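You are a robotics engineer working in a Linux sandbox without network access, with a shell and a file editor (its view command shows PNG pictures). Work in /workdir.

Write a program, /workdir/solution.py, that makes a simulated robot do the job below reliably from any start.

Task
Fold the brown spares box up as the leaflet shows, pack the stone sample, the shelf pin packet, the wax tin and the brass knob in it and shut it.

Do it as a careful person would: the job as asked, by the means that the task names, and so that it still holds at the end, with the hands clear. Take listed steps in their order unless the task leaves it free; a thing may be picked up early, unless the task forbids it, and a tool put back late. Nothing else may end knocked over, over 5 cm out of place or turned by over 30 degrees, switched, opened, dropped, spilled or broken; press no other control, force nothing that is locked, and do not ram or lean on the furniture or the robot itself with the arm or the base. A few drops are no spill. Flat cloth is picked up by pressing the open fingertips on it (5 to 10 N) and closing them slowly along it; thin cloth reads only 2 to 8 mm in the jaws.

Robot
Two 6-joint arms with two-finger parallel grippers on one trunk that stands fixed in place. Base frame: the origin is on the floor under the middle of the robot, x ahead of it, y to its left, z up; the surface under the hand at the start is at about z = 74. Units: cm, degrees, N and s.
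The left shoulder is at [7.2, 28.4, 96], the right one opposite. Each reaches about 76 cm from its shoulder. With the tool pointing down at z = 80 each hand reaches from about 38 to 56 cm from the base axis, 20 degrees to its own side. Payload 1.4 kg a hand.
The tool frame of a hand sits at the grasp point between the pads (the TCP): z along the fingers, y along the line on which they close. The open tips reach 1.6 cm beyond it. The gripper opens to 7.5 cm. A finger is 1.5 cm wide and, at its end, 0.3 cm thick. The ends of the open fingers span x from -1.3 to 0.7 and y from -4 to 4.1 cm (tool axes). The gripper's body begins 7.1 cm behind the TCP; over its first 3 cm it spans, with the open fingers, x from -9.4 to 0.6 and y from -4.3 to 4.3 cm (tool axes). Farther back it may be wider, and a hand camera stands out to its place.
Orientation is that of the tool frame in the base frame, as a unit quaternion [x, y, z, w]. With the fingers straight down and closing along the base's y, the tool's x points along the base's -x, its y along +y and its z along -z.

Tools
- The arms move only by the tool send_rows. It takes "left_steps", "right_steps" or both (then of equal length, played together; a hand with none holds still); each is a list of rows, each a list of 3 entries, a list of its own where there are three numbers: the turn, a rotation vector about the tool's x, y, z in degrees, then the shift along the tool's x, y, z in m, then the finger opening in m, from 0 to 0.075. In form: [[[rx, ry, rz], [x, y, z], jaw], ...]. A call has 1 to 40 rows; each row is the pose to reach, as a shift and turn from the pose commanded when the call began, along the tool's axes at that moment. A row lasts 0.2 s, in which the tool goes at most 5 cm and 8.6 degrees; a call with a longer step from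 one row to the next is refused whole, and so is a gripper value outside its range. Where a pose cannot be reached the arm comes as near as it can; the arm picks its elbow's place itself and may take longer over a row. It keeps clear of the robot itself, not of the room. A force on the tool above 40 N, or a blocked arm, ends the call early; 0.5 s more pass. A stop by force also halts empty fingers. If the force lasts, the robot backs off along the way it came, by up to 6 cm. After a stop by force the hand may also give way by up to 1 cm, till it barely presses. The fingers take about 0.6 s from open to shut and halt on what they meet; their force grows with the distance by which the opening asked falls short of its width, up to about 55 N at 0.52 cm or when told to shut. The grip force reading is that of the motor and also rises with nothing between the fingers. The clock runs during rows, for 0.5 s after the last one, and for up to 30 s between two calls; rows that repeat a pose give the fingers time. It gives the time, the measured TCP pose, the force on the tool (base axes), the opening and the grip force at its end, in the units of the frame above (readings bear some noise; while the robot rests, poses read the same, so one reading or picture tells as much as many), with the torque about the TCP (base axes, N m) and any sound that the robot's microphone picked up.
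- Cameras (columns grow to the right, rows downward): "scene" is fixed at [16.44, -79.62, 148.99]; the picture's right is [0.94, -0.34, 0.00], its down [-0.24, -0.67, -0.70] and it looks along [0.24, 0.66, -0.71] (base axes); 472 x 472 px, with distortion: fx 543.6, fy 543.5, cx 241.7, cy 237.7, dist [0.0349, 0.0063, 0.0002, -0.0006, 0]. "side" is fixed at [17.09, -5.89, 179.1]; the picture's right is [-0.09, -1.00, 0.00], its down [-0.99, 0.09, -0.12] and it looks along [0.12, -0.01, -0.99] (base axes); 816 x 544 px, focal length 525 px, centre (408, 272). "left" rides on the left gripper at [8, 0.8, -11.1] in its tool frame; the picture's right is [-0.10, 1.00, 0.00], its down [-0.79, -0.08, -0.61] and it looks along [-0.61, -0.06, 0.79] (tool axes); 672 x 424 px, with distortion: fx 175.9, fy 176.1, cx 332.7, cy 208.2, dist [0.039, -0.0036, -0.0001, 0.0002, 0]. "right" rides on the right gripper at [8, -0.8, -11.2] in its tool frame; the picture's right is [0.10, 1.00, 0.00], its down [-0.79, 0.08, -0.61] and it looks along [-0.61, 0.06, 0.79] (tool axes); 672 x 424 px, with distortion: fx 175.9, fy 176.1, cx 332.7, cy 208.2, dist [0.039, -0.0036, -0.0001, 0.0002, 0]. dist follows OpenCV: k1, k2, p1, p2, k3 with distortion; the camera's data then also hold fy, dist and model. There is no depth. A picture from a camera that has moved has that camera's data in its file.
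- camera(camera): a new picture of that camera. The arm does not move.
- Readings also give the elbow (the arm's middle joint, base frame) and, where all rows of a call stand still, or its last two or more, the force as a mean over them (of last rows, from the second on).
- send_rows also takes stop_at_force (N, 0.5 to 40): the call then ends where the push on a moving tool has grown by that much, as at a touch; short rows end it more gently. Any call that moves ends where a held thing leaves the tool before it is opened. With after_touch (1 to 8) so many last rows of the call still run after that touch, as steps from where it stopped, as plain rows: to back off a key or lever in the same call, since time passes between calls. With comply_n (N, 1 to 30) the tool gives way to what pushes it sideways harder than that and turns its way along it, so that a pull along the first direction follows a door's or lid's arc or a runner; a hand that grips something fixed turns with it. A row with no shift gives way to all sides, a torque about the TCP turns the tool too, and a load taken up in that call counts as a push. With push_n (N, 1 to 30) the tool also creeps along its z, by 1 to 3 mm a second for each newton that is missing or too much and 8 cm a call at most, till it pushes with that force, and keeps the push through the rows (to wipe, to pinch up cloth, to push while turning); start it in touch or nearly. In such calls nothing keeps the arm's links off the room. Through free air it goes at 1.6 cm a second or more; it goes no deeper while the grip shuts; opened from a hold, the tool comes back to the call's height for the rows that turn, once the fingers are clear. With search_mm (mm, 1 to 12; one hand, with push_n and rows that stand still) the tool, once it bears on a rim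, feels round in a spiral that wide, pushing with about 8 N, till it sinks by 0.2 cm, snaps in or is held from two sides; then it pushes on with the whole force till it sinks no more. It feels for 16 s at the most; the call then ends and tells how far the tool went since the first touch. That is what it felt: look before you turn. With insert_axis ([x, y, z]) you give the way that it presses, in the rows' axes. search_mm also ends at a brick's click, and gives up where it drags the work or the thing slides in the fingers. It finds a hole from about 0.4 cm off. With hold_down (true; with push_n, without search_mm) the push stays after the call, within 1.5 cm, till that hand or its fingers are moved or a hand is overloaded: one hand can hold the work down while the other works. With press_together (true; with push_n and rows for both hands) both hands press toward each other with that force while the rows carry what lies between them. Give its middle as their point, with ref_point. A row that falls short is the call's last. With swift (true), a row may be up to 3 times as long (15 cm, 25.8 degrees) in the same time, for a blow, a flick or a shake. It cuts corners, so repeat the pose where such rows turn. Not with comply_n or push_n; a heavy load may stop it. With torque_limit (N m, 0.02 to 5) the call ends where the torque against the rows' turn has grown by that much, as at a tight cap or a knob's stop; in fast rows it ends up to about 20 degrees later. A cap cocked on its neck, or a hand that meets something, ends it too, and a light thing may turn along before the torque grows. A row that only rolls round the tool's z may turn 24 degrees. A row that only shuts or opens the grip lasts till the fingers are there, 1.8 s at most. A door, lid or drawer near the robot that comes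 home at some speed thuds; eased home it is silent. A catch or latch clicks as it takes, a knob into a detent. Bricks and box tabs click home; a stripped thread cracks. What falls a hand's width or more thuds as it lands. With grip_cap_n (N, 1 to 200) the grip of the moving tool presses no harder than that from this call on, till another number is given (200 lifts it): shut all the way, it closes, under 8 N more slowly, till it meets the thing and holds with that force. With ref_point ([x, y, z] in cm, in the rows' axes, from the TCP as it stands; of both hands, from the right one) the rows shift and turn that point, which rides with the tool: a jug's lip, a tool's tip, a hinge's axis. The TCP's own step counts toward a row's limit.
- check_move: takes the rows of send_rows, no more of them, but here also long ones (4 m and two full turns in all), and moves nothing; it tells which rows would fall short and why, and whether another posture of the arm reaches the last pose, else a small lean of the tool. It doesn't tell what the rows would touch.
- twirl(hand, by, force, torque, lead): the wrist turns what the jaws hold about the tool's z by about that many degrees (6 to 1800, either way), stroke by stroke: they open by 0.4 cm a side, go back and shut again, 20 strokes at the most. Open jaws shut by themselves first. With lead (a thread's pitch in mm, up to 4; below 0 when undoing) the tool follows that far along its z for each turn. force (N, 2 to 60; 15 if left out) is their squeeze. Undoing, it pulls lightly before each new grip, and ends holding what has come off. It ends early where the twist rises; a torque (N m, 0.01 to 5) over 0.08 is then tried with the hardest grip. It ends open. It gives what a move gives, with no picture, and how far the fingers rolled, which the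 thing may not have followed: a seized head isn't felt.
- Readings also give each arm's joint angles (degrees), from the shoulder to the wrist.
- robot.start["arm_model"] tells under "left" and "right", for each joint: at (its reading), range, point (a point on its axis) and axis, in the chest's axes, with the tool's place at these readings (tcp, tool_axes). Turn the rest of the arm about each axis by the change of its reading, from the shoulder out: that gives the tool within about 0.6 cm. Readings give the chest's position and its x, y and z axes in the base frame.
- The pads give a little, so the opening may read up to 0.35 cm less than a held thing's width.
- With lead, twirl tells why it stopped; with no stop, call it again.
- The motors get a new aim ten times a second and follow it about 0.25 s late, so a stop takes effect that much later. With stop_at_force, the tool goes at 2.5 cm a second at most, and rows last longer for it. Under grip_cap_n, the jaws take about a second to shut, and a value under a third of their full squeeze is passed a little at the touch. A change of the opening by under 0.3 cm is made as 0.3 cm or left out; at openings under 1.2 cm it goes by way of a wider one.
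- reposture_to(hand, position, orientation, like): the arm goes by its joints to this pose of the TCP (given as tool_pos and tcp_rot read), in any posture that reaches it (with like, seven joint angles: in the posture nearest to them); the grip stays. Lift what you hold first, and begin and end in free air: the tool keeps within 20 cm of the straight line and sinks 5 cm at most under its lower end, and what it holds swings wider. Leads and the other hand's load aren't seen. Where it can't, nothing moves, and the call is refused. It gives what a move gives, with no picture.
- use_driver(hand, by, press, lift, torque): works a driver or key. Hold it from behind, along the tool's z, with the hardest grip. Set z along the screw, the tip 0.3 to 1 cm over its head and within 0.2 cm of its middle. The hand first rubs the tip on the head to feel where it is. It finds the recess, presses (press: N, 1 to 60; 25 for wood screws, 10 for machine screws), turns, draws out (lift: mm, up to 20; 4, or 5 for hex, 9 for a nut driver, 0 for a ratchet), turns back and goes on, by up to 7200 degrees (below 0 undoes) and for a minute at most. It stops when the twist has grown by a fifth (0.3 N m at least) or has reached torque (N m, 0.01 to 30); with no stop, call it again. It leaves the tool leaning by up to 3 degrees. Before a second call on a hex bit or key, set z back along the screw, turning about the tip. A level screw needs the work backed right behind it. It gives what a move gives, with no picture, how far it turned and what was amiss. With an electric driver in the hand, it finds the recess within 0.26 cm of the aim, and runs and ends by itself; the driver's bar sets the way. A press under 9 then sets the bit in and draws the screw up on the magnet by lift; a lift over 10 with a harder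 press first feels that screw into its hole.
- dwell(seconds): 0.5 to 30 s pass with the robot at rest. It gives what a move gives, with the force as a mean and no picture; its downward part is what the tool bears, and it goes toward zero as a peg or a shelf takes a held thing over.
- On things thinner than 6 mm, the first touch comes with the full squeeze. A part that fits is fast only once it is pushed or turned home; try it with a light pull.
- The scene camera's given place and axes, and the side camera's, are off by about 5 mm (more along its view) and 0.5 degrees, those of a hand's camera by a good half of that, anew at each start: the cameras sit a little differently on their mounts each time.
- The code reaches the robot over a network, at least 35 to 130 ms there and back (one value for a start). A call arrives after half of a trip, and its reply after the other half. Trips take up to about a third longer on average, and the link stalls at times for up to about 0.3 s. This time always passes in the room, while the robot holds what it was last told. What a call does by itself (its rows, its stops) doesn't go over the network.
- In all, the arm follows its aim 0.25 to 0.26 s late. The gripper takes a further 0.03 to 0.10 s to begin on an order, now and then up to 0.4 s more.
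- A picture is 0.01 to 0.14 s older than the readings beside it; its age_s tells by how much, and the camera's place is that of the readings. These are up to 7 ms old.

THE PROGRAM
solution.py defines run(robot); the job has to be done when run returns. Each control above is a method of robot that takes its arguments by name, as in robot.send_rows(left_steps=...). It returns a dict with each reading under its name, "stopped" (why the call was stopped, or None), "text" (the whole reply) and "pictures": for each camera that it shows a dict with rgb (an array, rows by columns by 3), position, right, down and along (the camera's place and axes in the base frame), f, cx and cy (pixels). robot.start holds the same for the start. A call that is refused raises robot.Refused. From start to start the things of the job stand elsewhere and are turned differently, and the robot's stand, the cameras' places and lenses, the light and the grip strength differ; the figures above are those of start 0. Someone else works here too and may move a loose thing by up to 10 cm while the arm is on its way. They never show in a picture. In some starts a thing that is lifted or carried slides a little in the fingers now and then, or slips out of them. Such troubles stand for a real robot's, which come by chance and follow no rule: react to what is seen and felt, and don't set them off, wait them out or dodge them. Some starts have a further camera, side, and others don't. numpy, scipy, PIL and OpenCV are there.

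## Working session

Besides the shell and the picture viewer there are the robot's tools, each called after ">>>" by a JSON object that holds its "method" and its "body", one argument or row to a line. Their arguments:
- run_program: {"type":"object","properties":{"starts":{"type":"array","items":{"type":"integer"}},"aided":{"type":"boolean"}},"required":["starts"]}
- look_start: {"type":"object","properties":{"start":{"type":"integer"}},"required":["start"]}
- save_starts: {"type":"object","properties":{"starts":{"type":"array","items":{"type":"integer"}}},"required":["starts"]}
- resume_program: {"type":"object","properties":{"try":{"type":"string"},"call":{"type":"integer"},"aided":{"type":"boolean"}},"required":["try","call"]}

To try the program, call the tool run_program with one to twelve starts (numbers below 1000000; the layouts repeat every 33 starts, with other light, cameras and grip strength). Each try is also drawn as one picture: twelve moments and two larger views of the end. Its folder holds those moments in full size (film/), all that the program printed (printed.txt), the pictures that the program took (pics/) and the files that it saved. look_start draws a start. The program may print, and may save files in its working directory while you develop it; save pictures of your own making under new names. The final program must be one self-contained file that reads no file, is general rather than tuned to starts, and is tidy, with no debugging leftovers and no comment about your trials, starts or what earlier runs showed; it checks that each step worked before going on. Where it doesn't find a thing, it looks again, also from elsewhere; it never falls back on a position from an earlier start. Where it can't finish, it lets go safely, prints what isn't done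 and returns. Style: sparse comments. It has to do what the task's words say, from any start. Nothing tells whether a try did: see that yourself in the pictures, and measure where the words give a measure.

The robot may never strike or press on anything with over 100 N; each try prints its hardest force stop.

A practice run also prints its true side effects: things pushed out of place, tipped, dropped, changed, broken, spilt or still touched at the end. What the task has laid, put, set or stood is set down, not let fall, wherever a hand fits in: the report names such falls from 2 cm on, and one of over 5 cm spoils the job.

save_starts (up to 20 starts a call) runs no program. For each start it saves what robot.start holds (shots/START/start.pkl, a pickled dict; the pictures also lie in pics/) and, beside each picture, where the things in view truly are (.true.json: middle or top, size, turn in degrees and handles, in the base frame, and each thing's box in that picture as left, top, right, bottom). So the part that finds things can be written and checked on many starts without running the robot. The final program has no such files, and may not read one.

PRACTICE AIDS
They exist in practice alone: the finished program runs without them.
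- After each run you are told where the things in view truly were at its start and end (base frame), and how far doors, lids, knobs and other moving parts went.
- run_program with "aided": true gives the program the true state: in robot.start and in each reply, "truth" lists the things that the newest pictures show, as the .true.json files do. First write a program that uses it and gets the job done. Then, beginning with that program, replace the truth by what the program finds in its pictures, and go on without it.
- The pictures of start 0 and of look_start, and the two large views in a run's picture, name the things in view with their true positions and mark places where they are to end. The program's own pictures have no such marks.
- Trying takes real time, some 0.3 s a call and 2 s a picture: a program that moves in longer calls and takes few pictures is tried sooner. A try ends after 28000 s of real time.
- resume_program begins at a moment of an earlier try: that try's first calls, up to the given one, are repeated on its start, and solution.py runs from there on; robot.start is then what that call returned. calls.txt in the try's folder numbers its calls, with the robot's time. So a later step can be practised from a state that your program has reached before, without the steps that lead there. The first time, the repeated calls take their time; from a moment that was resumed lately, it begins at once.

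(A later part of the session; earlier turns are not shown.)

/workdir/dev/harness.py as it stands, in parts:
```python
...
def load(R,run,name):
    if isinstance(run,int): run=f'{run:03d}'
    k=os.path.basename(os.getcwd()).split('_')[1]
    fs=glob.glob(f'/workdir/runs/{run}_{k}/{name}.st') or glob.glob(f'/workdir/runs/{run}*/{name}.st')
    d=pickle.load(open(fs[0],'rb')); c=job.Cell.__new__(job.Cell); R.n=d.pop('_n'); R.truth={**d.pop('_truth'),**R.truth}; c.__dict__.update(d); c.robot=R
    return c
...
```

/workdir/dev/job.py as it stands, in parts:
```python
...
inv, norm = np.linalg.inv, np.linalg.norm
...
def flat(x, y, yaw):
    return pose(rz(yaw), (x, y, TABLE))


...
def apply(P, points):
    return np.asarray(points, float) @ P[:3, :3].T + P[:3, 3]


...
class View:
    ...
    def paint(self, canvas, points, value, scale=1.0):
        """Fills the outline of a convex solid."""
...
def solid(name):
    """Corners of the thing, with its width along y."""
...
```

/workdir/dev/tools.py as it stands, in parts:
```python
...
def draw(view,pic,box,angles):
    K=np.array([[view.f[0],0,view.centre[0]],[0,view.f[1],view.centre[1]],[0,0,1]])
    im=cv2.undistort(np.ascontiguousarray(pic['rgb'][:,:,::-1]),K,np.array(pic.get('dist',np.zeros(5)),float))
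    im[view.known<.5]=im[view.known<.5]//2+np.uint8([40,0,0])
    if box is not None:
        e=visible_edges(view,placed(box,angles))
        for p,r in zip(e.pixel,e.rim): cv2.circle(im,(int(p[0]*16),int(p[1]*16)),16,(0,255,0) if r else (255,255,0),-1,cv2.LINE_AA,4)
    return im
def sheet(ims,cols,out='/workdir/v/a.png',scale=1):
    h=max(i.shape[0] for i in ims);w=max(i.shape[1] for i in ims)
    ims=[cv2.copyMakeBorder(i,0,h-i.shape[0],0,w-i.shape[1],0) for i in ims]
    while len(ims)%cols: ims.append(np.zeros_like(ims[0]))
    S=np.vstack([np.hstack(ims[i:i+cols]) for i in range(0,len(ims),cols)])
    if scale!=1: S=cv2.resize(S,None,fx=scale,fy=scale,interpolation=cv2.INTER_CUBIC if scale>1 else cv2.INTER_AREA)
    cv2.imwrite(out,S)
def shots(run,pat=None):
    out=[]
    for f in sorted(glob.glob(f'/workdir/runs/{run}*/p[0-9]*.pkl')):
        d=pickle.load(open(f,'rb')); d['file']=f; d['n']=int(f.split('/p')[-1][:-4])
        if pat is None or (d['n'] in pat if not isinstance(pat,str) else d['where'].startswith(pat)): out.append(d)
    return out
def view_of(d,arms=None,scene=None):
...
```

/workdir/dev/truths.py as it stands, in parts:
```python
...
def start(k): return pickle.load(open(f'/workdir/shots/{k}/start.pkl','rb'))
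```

```bash
cd /workdir; grep -v "stops so far\|hardest press" runs/059_start2/log.txt | grep -E "drag|bear|>>|TROUBLE|set_down|SEEN lay" | head -24 | cut -c1-175; echo; grep -v "stops so far\|hardest press" runs/059_start24/log.txt | grep -E "fold_side|>>" | head -9 | cut -c1-200
```

```text
26 set_down:1104 R -6.0,-27.9,0.7 e0.1,-0.1,0.2 w4.86 F[0 0 2] | 33.7,-2.0,23 
27 set_down:1106 R -6.0,-27.9,0.7 e0.1,-0.2,0.2 w7.49 F[-3  2  1] | 33.7,-2.0,23 
28 set_down:1108 R -6.2,-27.7,8.5 e-0.1,0.0,-0.0 w7.49 F[-1 -1 -1] | 33.7,-2.0,23 
39 set_down:1104 L 16.8,27.5,0.5 e-0.2,-0.1,-0.0 w3.95 F[-1  1  8] | 33.7,-2.0,23 
40 set_down:1106 L 16.9,27.4,0.1 e-0.1,-0.2,-0.4 w7.49 F[-1  2  3] | 33.7,-2.0,23 
41 set_down:1108 L 16.8,27.8,8.5 e-0.2,0.2,0.0 w7.49 F[ 0  0 -2] | 33.7,-2.0,23 
52 set_down:1104 R -13.9,-20.2,1.2 e-0.1,-0.0,-0.0 w1.67 F[-1 -1  1] | 33.7,-2.0,23 
53 set_down:1106 R -13.9,-20.2,1.0 e-0.1,-0.0,-0.1 w7.49 F[0 0 0] | 33.7,-2.0,23 
54 set_down:1108 R -13.7,-20.5,9.1 e0.1,-0.3,-0.0 w7.49 F[ 0  1 -1] | 33.7,-2.0,23 
57 drag:1241 L 8.9,12.9,1.5 e-0.1,-0.1,-0.0 w4.48 F[0 0 3] R -9.4,-13.0,1.5 e-0.4,0.0,0.0 w4.48 F[-1  0  1] | 33.7,-2.0,23 
58 drag:1242 L 8.8,13.2,0.6 e-0.2,0.2,0.5 w2.70 F[ 2  4 20] R -9.5,-13.1,0.3 e-0.5,-0.1,0.2 w2.70 F[ 0 -3 11] | 33.7,-2.0,23 
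59 bear_down:1220 L 9.3,14.3,0.2 e0.3,1.3,0.2 w0.00 F[ 5  9 18] R -10.0,-14.2,-0.1 e-1.0,-1.2,-0.1 w0.00 F[ -1 -12  25] | 33.7,-2.0,23 
60 bear_down:1220 L 9.3,14.3,0.2 e0.3,1.3,0.2 w0.00 F[ 5  7 24] R -10.1,-14.2,-0.2 e-1.1,-1.2,-0.2 w0.00 F[ -3 -11  31] | 33.7,-2.0,23 
61 drag:1245 L 12.2,12.7,0.4 e-2.1,1.9,0.4 w0.00 F[-4  7  8] R -10.0,-13.5,-0.3 e-1.5,-2.4,-0.3 w0.00 F[ -3 -16  32] | 34.9,-1.9,18 
   >> stopped in row 2 (right hand): the force on the tool passed its limit at 42 N (the readings are from after the stop); the commanded pose is now the measured one
62 bear_down:1220 L 12.6,12.3,0.5 e0.0,0.0,0.0 w0.00 F[ 3 -1  2] R -9.9,-13.5,-0.1 e0.0,0.0,0.0 w0.00 F[ 0 -3 17] | 35.1,-1.9,18 
TROUBLE lay it out: a move was stopped: stopped in row 2 (right hand): the force on the tool passed its limit at 42 N (the readings are from after the stop); the commanded pos
69 drag:1241 L 8.5,13.3,1.5 e-0.5,0.3,-0.0 w0.00 F[1 0 1] R -9.7,-13.0,1.5 e-0.7,-0.0,-0.0 w0.00 F[0 0 1] | 35.1,-2.0,18 
70 drag:1242 L 8.7,13.0,0.3 e-0.3,0.0,0.2 w0.00 F[-1  3 10] R -9.2,-12.9,0.1 e-0.2,0.1,0.0 w0.00 F[0 0 2] | 35.1,-2.0,18 
71 bear_down:1220 L 8.7,13.0,0.3 e-0.3,0.0,0.3 w0.00 F[ 0  4 16] R -9.2,-12.8,-0.1 e-0.2,0.2,-0.1 w0.00 F[ 1 -5 17] | 35.1,-2.0,18 
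72 drag:1245 L 12.6,11.4,0.4 e-1.6,0.6,0.4 w0.00 F[-5  4  8] R -8.9,-11.7,-0.1 e-0.5,-0.5,-0.1 w0.00 F[-4 -6 18] | 36.7,-1.6,11 
73 bear_down:1220 L 12.9,11.3,0.5 e-1.4,0.4,0.5 w0.00 F[ 1 -1  5] R -9.0,-11.6,-0.1 e-0.5,-0.5,-0.1 w0.00 F[-2 -8 24] | 36.8,-1.6,10 
74 drag:1245 L 18.0,8.5,0.4 e-1.3,0.3,0.4 w0.00 F[-6  3  6] R -8.3,-9.6,-0.1 e-1.0,-0.8,-0.1 w0.00 F[-3 -9 23] | 38.9,-0.9,1 
75 drag:1248 L 19.7,7.9,0.4 e0.4,-0.4,0.4 w0.00 F[-6  2  4] R -7.8,-8.5,-0.1 e-0.5,0.3,-0.1 w0.00 F[-3 -8 22] | 39.7,-0.3,-2 

77 fold_side:1404 R -0.2,-15.9,5.5 e-0.2,-0.1,-0.1 w4.12 F[0 0 2] L -0.3,3.2,1.0 e-0.3,0.2,-0.2 w0.00 F[-1  1  2] | 34.3,1.8,3 
78 fold_side:1405 L -0.4,3.2,-0.3 e-0.4,0.2,0.9 w0.00 F[ 3  9 31] | 34.3,1.8,3 
79 fold_side:1406 R -0.4,-15.2,2.9 e-0.4,-0.1,0.1 w4.12 F[-1  0  1] | 34.3,1.8,3 
80 fold_side:1407 R -0.1,-14.9,1.7 e-0.1,0.1,0.8 w4.10 F[-1 -8 11] | 34.3,1.8,3 
81 fold_side:1411 R 0.1,-15.4,6.6 e0.1,-0.0,-0.0 w3.88 F[-2  2  2] | 34.3,1.8,3 RS:30
82 fold_side:1413 R -0.1,-12.8,1.9 e-0.1,0.0,-0.0 w3.88 F[ 2 -1 -2] | 34.3,1.8,3 
83 fold_side:1414 R -0.2,-5.4,3.7 e-0.2,-0.1,0.4 w3.85 F[ 0 -9 10] | 34.3,1.7,3 RFE:-21 RS:149 RBE:-21
85 fold_side:1416 R 0.3,-14.8,10.6 e0.3,0.0,-0.0 w3.88 F[ 0  0 -1] | 34.2,1.7,3 RFE:-18 RS:89 RBE:-18
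86 fold_side:1417 L 0.2,2.8,11.0 e0.2,-0.2,-0.0 w0.00 F[ 0 -1 -1] | 34.2,1.7,3 
```

```bash
cd /workdir; for s in 24 8; do grep -v "stops so far\|hardest press" runs/059_start$s/log.txt | grep -B3 -A1 ">> stopped" | head -12 | cut -c1-150; done; echo; grep -h "fold_side:140[57]" runs/059_start*/log.txt | awk '{printf "%s %s %s %s%s%s%s%s| ", substr($2,11), $4,$5,$7,$8" ",$9" ",$10" ",""; if (NR%2==0) print ""}' | sed 's/|  *|/|/g' | cut -c1-140
```

```text
95 fold_side:1405 R -0.5,-3.4,-0.1 e-0.5,-0.4,1.1 w0.00 F[  1 -10  29] | 34.2,2.3,3 
96 fold_side:1406 L -0.4,15.2,2.9 e-0.4,0.1,0.0 w4.05 F[0 1 1] | 34.2,2.3,3 
97 fold_side:1407 L 0.0,15.0,1.6 e0.0,-0.1,0.7 w4.00 F[-2  8 11] | 34.2,2.3,3 
   >> stopped in row 6 (left hand): the force on the tool passed its limit at 44 N (the readings are from after the stop); the commanded pose is now t
98 fold_side:1411 L -0.1,14.4,1.6 e0.0,0.0,0.0 w4.03 F[0 5 6] | 34.2,2.3,3 
--
394 take_front:1717 R -6.9,-11.0,9.3 e-0.2,-0.4,-0.0 w5.00 F[0 0 1] | 38.5,0.1,0 t1 
395 take_front:1717 R -6.7,-6.0,2.6 e-0.0,-0.0,-0.2 w0.60 F[-1 -1  1] | 39.2,0.0,0 t1 lid:3
   >> the right forearm leant on something, up to 29 N
   >> stopped in row 9 (left hand): the arm was blocked; the commanded pose is now the measured one
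396 crease_hinge:1732 L 1.6,6.1,16.0 e0.0,0.0,0.0 w1.25 F[-1  4  8] | 38.8,0.8,5 t12 LBE:99 top:96 inner:85 lid:60 flap:19
150 fold_side:1405 L -0.3,2.8,-0.1 e-0.3,-0.2,1.1 w0.00 F[ 1  7 24] | 38.6,0.2,-2 
151 fold_side:1406 R -0.5,-14.9,2.9 e-0.5,0.2,0.0 w3.91 F[0 0 2] | 38.6,0.1,-2 
152 fold_side:1407 R -0.2,-14.9,1.5 e-0.2,0.2,0.6 w3.88 F[-4 -4  7] | 38.6,0.1,-3 
   >> stopped in row 5 (right hand): the force on the tool passed its limit at 40 N (the readings are from after the stop); the commanded pose is now 
153 fold_side:1411 R -0.1,-13.9,1.5 e0.0,0.0,0.0 w3.91 F[-2 -1  2] | 38.6,0.1,-3 
--
401 take_front:1717 R -6.9,-10.9,9.2 e-0.3,-0.3,-0.1 w5.02 F[0 0 1] | 38.7,0.2,0 t2 
402 take_front:1717 R -6.5,-5.9,2.7 e0.1,0.1,-0.1 w0.61 F[-2 -1  0] | 39.0,0.2,0 t1 lid:7
   >> the right forearm leant on something, up to 27 N
   >> stopped in row 9 (left hand): the arm was blocked; the commanded pose is now the measured one
403 crease_hinge:1732 L 1.7,6.4,15.9 e0.0,0.0,0.0 w1.25 F[-2  2  8] | 38.7,1.1,6 t12 RBE:102 top:95 lid:60 inner:86 LBE:102 flap:20

1405 -0.3,2.9,-0.3 e-0.3,-0.1,0.9 F[-28 20] | 1407 -0.0,-15.0,1.6 e-0.0,0.1,0.7 F[-2-6 11] | 
1405 -0.4,-3.1,0.1 e-0.4,-0.1,1.3 F[1 -8 29] | 1407 -0.1,15.1,1.3 e-0.1,0.0,0.5 F[-33 6] | 
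1405 -0.2,3.0,0.1 e-0.2,-0.0,1.3 F[0 7 24] | 1407 -0.0,-14.8,1.6 e-0.0,0.2,0.7 F[-2-5 8] | 
1405 -0.4,-2.9,-0.0 e-0.4,0.1,1.2 F[0 -7 22] | 1407 0.0,15.0,1.7 e0.0,-0.1,0.8 F[-34 8] | 
1405 -0.2,2.9,-0.1 e-0.2,-0.1,1.1 F[1 7 24] | 1407 -0.2,-15.1,1.5 e-0.2,-0.0,0.6 F[-2-9 11] | 
1405 -0.4,-2.9,-0.2 e-0.4,0.1,1.0 F[-1-7 19] | 1407 0.0,15.0,1.7 e0.0,-0.0,0.8 F[-38 11] | 
1405 -0.4,3.2,-0.3 e-0.4,0.2,0.9 F[3 9 31] | 1407 -0.1,-14.9,1.7 e-0.1,0.1,0.8 F[-1-8 11] | 
1405 -0.5,-3.4,-0.1 e-0.5,-0.4,1.1 F[1 -10 29] | 1407 0.0,15.0,1.6 e0.0,-0.1,0.7 F[-28 11] | 
1405 -0.4,-3.1,-0.0 e-0.4,-0.1,1.2 F[0 -8 28] | 1407 -0.0,14.8,1.6 e-0.0,-0.2,0.7 F[-37 11] | 
1405 -0.4,3.0,-0.3 e-0.4,0.0,0.9 F[0 8 24] | 1407 -0.0,-14.9,1.6 e-0.0,0.1,0.7 F[0 -4 7] | 
1405 -0.3,3.0,-0.2 e-0.3,0.0,1.0 F[-18 23] | 1407 -0.1,-15.0,1.6 e-0.1,0.1,0.8 F[-4-7 10] | 
1405 -0.4,3.0,-0.1 e-0.4,-0.0,1.1 F[0 6 21] | 1407 -0.0,-15.0,1.6 e-0.0,0.0,0.8 F[-3-7 9] | 
1405 -0.5,-3.4,0.0 e-0.5,-0.4,1.2 F[0 -10 26] | 1407 -0.1,15.0,1.5 e-0.1,-0.1,0.7 F[08 9] | 
1405 -0.3,2.8,-0.1 e-0.3,-0.2,1.1 F[1 7 24] | 1407 -0.2,-14.9,1.5 e-0.2,0.2,0.6 F[-4-4 7] | 
1405 -0.3,3.0,-0.1 e-0.3,-0.0,1.1 F[0 7 25] | 1407 -0.1,-14.9,1.5 e-0.1,0.2,0.6 F[-1-6 9] | 
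1405 -0.3,-3.0,-0.2 e-0.3,0.0,1.0 F[1 -5 20] | 1407 0.1,14.9,1.5 e0.1,-0.1,0.7 F[-24 8] | 
```

```bash
cd /workdir; grep -v "stops so far\|hardest press" runs/059_start8/log.txt | sed -n '/STATE survey/,/STATE clear/p' | grep -B1 -A1 "packet" | grep -v "^--" | cut -c1-110 | head -36; sed -n 279,359p src/c_vision.py
```

```text
31 approach:1031 L 16.4,24.0,9.5 e0.6,0.3,-0.0 w7.49 F[-6 -1 -2] | 33.3,3.6,-25 
   THING packet 59.2,18.6,88 err 1.8,0.0 2
33 pick:1088 L 16.3,23.9,9.3 e0.5,0.2,0.3 w7.49 F[-6 -1 -1] | 33.3,3.6,-25 
34 approach:1031 L 17.9,25.0,9.4 e-0.1,-0.1,-0.3 w7.49 F[ 4  0 -1] | 33.3,3.6,-25 
   THING packet 57.2,18.1,86 err -0.3,-0.5 0
36 pick:1088 L 17.8,25.0,8.8 e-0.2,-0.2,-0.2 w7.49 F[-5  0 -1] | 33.3,3.6,-25 
37 approach:1031 L 18.8,24.4,9.9 e2.6,0.7,0.4 w7.49 F[-4 -1 -1] | 33.3,3.6,-25 
   THING packet 57.6,18.4,86 err 0.1,-0.2 0
39 pick:1078 L 16.5,24.2,3.8 e0.1,-0.0,0.3 w7.49 F[0 0 2] | 33.3,3.6,-25 
   THING packet 56.4,18.2,88 err -1.1,-0.4 2
41 pick:1088 L 17.1,24.4,9.0 e0.8,0.1,0.0 w7.49 F[-5 -2  1] | 33.3,3.6,-25 
42 approach:1031 L 15.1,23.3,9.2 e-0.2,-0.2,-0.3 w7.49 F[6 3 0] | 33.3,3.6,-25 
   THING packet 56.1,17.9,83 err -1.4,-0.7 -3
44 pick:1078 L 15.2,23.0,3.5 e0.0,-0.1,-0.0 w7.49 F[1 0 2] | 33.3,3.6,-25 
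   THING packet 57.1,18.1,20 err -0.4,-0.5 -66
46 pick:1088 L 15.7,23.4,9.1 e0.5,0.3,0.1 w7.49 F[-1  0 -1] | 33.3,3.6,-25 
47 approach:1031 L 16.2,23.8,9.7 e0.1,0.1,0.1 w7.49 F[ 5  1 -1] | 33.3,3.6,-25 
   THING packet 57.6,18.1,85 err 0.1,-0.5 -1
49 pick:1088 L 15.8,23.7,8.8 e-0.3,-0.0,-0.2 w7.49 F[7 2 0] | 33.3,3.6,-25 
50 approach:1031 L 16.8,23.8,9.8 e0.2,-0.1,0.2 w7.49 F[-4 -1  0] | 33.3,3.6,-25 
   THING packet 59.2,17.6,85 err 1.7,-1.0 -1
52 pick:1088 L 16.4,23.7,8.8 e-0.2,-0.2,-0.2 w7.49 F[6 1 1] | 33.3,3.6,-25 
TROUBLE clear the table round it: the shelf pin packet could not be taken
53 release:1950 R 12.8,-25.5,15.1 e0.0,0.0,0.0 w7.49 F[0 1 0] | 33.3,3.6,-25 
60 approach:1031 L 18.6,24.4,9.9 e0.2,0.2,0.2 w7.49 F[-6  0 -1] | 33.3,3.6,-25 
   THING packet 57.1,18.1,86 err -0.4,-0.5 0
62 pick:1088 L 18.1,24.2,8.7 e-0.3,0.1,-0.3 w7.49 F[3 1 0] | 33.3,3.6,-25 
63 approach:1031 L 16.0,23.7,9.6 e0.0,0.0,0.1 w7.49 F[ 2  0 -1] | 33.3,3.6,-25 
   THING packet 57.4,18.4,87 err -0.1,-0.2 1
65 pick:1078 L 16.2,24.0,3.5 e-0.0,-0.1,-0.0 w7.49 F[1 0 1] | 33.3,3.6,-25 
   THING packet 57.2,18.4,86 err -0.3,-0.2 0
67 pick:1078 L 16.3,24.1,3.3 e0.3,0.1,0.2 w7.49 F[-5 -2  0] | 33.3,3.6,-25 
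73 set_down:1108 L -6.3,26.4,8.5 e-0.0,-0.1,-0.0 w7.49 F[ 1  1 -2] | 33.3,3.6,-25 
   THING packet 38.0,30.1,179 err -0.6,-0.1 0
75 park:1127 L -7.7,20.0,14.8 e0.1,-0.3,-0.2 w7.49 F[ 0 -1 -1] | 33.3,3.6,-25 
def ramp(x, zero, one):
    return np.clip((x - zero) / (one - zero), 0, 1)


def likeness(view, name):
    """How much each pixel looks like the thing (0 to 1); with no name, like the table or the card."""
    red, yellow, light = cv2.split(view.cues)
    if name == 'stone sample':
        return ramp(light, -0.5, -0.75) * ramp(abs(red + 0.02), 0.2, 0.1) * ramp(yellow, 0.06, -0.02)
    if name == 'shelf pin packet':
        return ramp(red + yellow, -0.25, -0.55)
    if name == 'wax tin':
        return ramp(yellow, -0.02, -0.08) * ramp(red, -0.2, -0.1) * ramp(light, -0.85, -0.55)
    if name == 'brass knob':
        return ramp(yellow - 0.5 * red, 0.2, 0.38)
    return ramp(yellow, -0.09, -0.03) * ramp(light, -1.2, -0.8) * ramp(yellow - 0.5 * red, 0.38, 0.2)


def solid(name):
    """Corners of the thing, with its width along y."""
    (width, length, height), is_round = THINGS[name][:2]
    if not is_round:
        return np.array([(x * length / 2, y * width / 2, z) for x in (-1, 1) for y in (-1, 1) for z in (0, height)])
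    rings = ((1.5, 0), (1.7, 0.4), (0.8, 2)) if name == 'brass knob' else ((2.45, 1.1), (2.45, 1.9))
    return np.array([(r * cos(a), r * sin(a), z) for r, z in rings for a in range(0, 360, 20)])


def radius(name):
    return norm(solid(name)[:, :2], axis=1).max()


def disc(reach, size):
    return (np.hypot(*np.mgrid[-size:size + 1, -size:size + 1]) <= reach).astype(np.float32)


def find_thing(views, name, xs=(19, 76), ys=(-56, 56)):
    """The thing's pose on the table, or None."""
    width, length, height = THINGS[name].size
    grid = table_grid((xs[0] - 8, xs[1] + 8), (ys[0] - 8, ys[1] + 8), 0.5, 0.6 * height)
    maps = [likeness(view, name) * view.known for view in views]
    sums = np.zeros((*grid.shape[:2], 3), np.float32)
    for view, like in zip(views, maps):
        weight = np.minimum(1, 40 / norm(grid - view.camera[:3, 3], axis=2, keepdims=True)) ** 2
        sums += weight * view.from_above(np.dstack([like, likeness(view, None) * view.known, view.known]), grid)
    inside, around = (cv2.filter2D(sums, -1, k / k.sum()) for k in
                      (disc(min(width, length) - 0.6, 16), disc(2 * radius(name) + 5, 16) - disc(2 * radius(name) + 2, 16)))
    score = inside[..., 0] / (inside[..., 2] + 0.04) * ramp(around[..., 1] / (around[..., 2] + 0.02), 0.3, 0.9)
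    score = score[16:-16, 16:-16]
    if score.max() < 0.3:
        return None
    spot = grid[16:-16, 16:-16].reshape(-1, 3)[score.argmax()]
    corners, votes = solid(name), [2 * like - view.known for view, like in zip(views, maps)]

    def cover(x, images):
        total = 0
        for view, image in zip(views, images):
            canvas = np.zeros(image.shape, np.uint8)
            view.paint(canvas, apply(flat(*x), corners), 1)
            total += cv2.mean(image, canvas)[0] * cv2.countNonZero(canvas)
        return total
    turns = [0] if THINGS[name].round else range(0, 180, 15)
    x = max(((*spot[:2], yaw) for yaw in turns), key=lambda x: cover(x, votes))
    x = climb(lambda x: cover(x, votes), x, (0.5, 0.5, 8), 4)[0]
    share = cover(x, maps) / max(cover(x, [view.known for view in views]), 60)
    return flat(*x) if share > 0.55 else None


def table_map(views, grid):
    """The share of the views in which each point looks like bare table or card."""
    sums = sum(view.from_above(np.dstack([likeness(view, None) * view.known, view.known]), grid) for view in views)
    return sums[..., 0] / (sums[..., 1] + 0.1)


def leaflet_foot(views, beyond):
    """The x at which the free table ends ahead of the robot; it is known to be free up to beyond."""
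    grid = table_grid((beyond, 90), (-14, 14), 0.25)
    known = sum(view.from_above(view.known, grid) for view in views).sum(0)
    other = sum(view.from_above(view.known * ramp(view.cues[..., 1], -0.01, -0.06), grid) for view in views).sum(0)
    ends = (other > 0.3 * known) | (known < 20)
    lasting = np.convolve(ends, np.ones(6), 'valid') == 6
    return grid[0, lasting.argmax() if lasting.any() else -1, 0]
```

```bash
cd /workdir/dev; python3 - <<'E'
from tools import *
ims=[]
for d in shots('059_start8',[32,38,45,51]):
    v=view_of(d); im=draw(v,d['p'],None,0); t=d['truth']['shelf pin packet']
    P=flat(*t['centre'][:2],t['yaw']+90)
    c=np.zeros(im.shape[:2],np.uint8); v.paint(c,apply(P,solid('shelf pin packet')),1)
    cv2.drawContours(im,cv2.findContours(c,0,1)[0],-1,(0,255,0),1)
    ims.append(im[140:400,200:480]); print(d['n'],d['p'].get('age_s'),d['arms']['left'].q)
sheet(ims,4,scale=1.1)
E
```

```text
32 0.024 [ 8.5 68.  27.6 80.3 91.  89.4]
38 0.024 [ 8.7 70.  23.  78.5 90.4 92.7]
45 0.039 [ 9.  64.6 48.  65.  90.3 90.1]
51 0.038 [13.4 70.  22.2 72.8 92.2  6.3]
```

View /workdir/v/a.png

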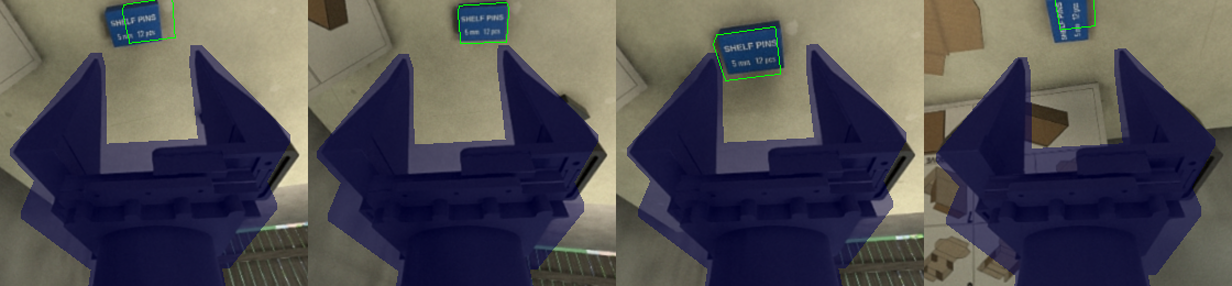

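```bash
cd /workdir/dev; python3 - <<'E'
from tools import *
for d in shots('059_start8',[32,35,38,40,43,45,48,51,61,64,66]):
    s=d['shot']; print(d['n'],d['p'].get('age_s'),(inv(s.reading)@s.nominal)[:3,3], s.q)
import pickle
s=pickle.load(open(glob.glob('/workdir/shots/8/start.pkl')[0],'rb')); print(s['arm_model']['left']['range'])
E
sed -n '30,34p' /workdir/runs/059_start8/calls.txt | cut -c1-200
```

```text
32 0.024 [  8.06   0.76 -11.07] [ 8.5 68.  27.6 80.3 91.  89.4]
35 0.024 [  8.01   0.74 -11.1 ] [13.  52.3 58.6 43.3 94.7  8.5]
38 0.024 [  8.07   0.79 -11.04] [ 8.7 70.  23.  78.5 90.4 92.7]
40 0.05 [  8.07   0.78 -11.01] [ 8.1 69.6 37.3 70.2 90.3 91.9]
43 0.023 [  8.07   0.66 -11.37] [ 8.7 63.8 36.6 78.2 90.3 94.9]
45 0.039 [  8.05   0.78 -11.14] [ 9.  64.6 48.  65.  90.3 90.1]
48 0.024 [  8.07   0.79 -11.05] [13.1 66.9 28.5 71.8 97.3 30.9]
51 0.038 [  8.19   0.81 -11.09] [13.4 70.  22.2 72.8 92.2  6.3]
61 0.049 [  8.03   0.73 -11.1 ] [13.9 52.6 57.3 43.3 94.1  6.4]
64 0.036 [  8.08   0.77 -11.09] [ 8.6 67.1 29.1 80.9 90.7 92.8]
66 0.039 [  8.04   0.76 -11.09] [ 8.2 68.1 41.  68.2 90.3 93.4]
[[-148.0, 173.0], [-88.0, 118.0], [0.0, 0.0], [2.0, 175.0], [-88.0, 88.0], [2.0, 178.0], [-118.0, 118.0]]
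30 41.1 s send_rows
31 45.4 s send_rows
32 45.4 s camera
33 46.4 s send_rows
34 50.4 s send_rows
```

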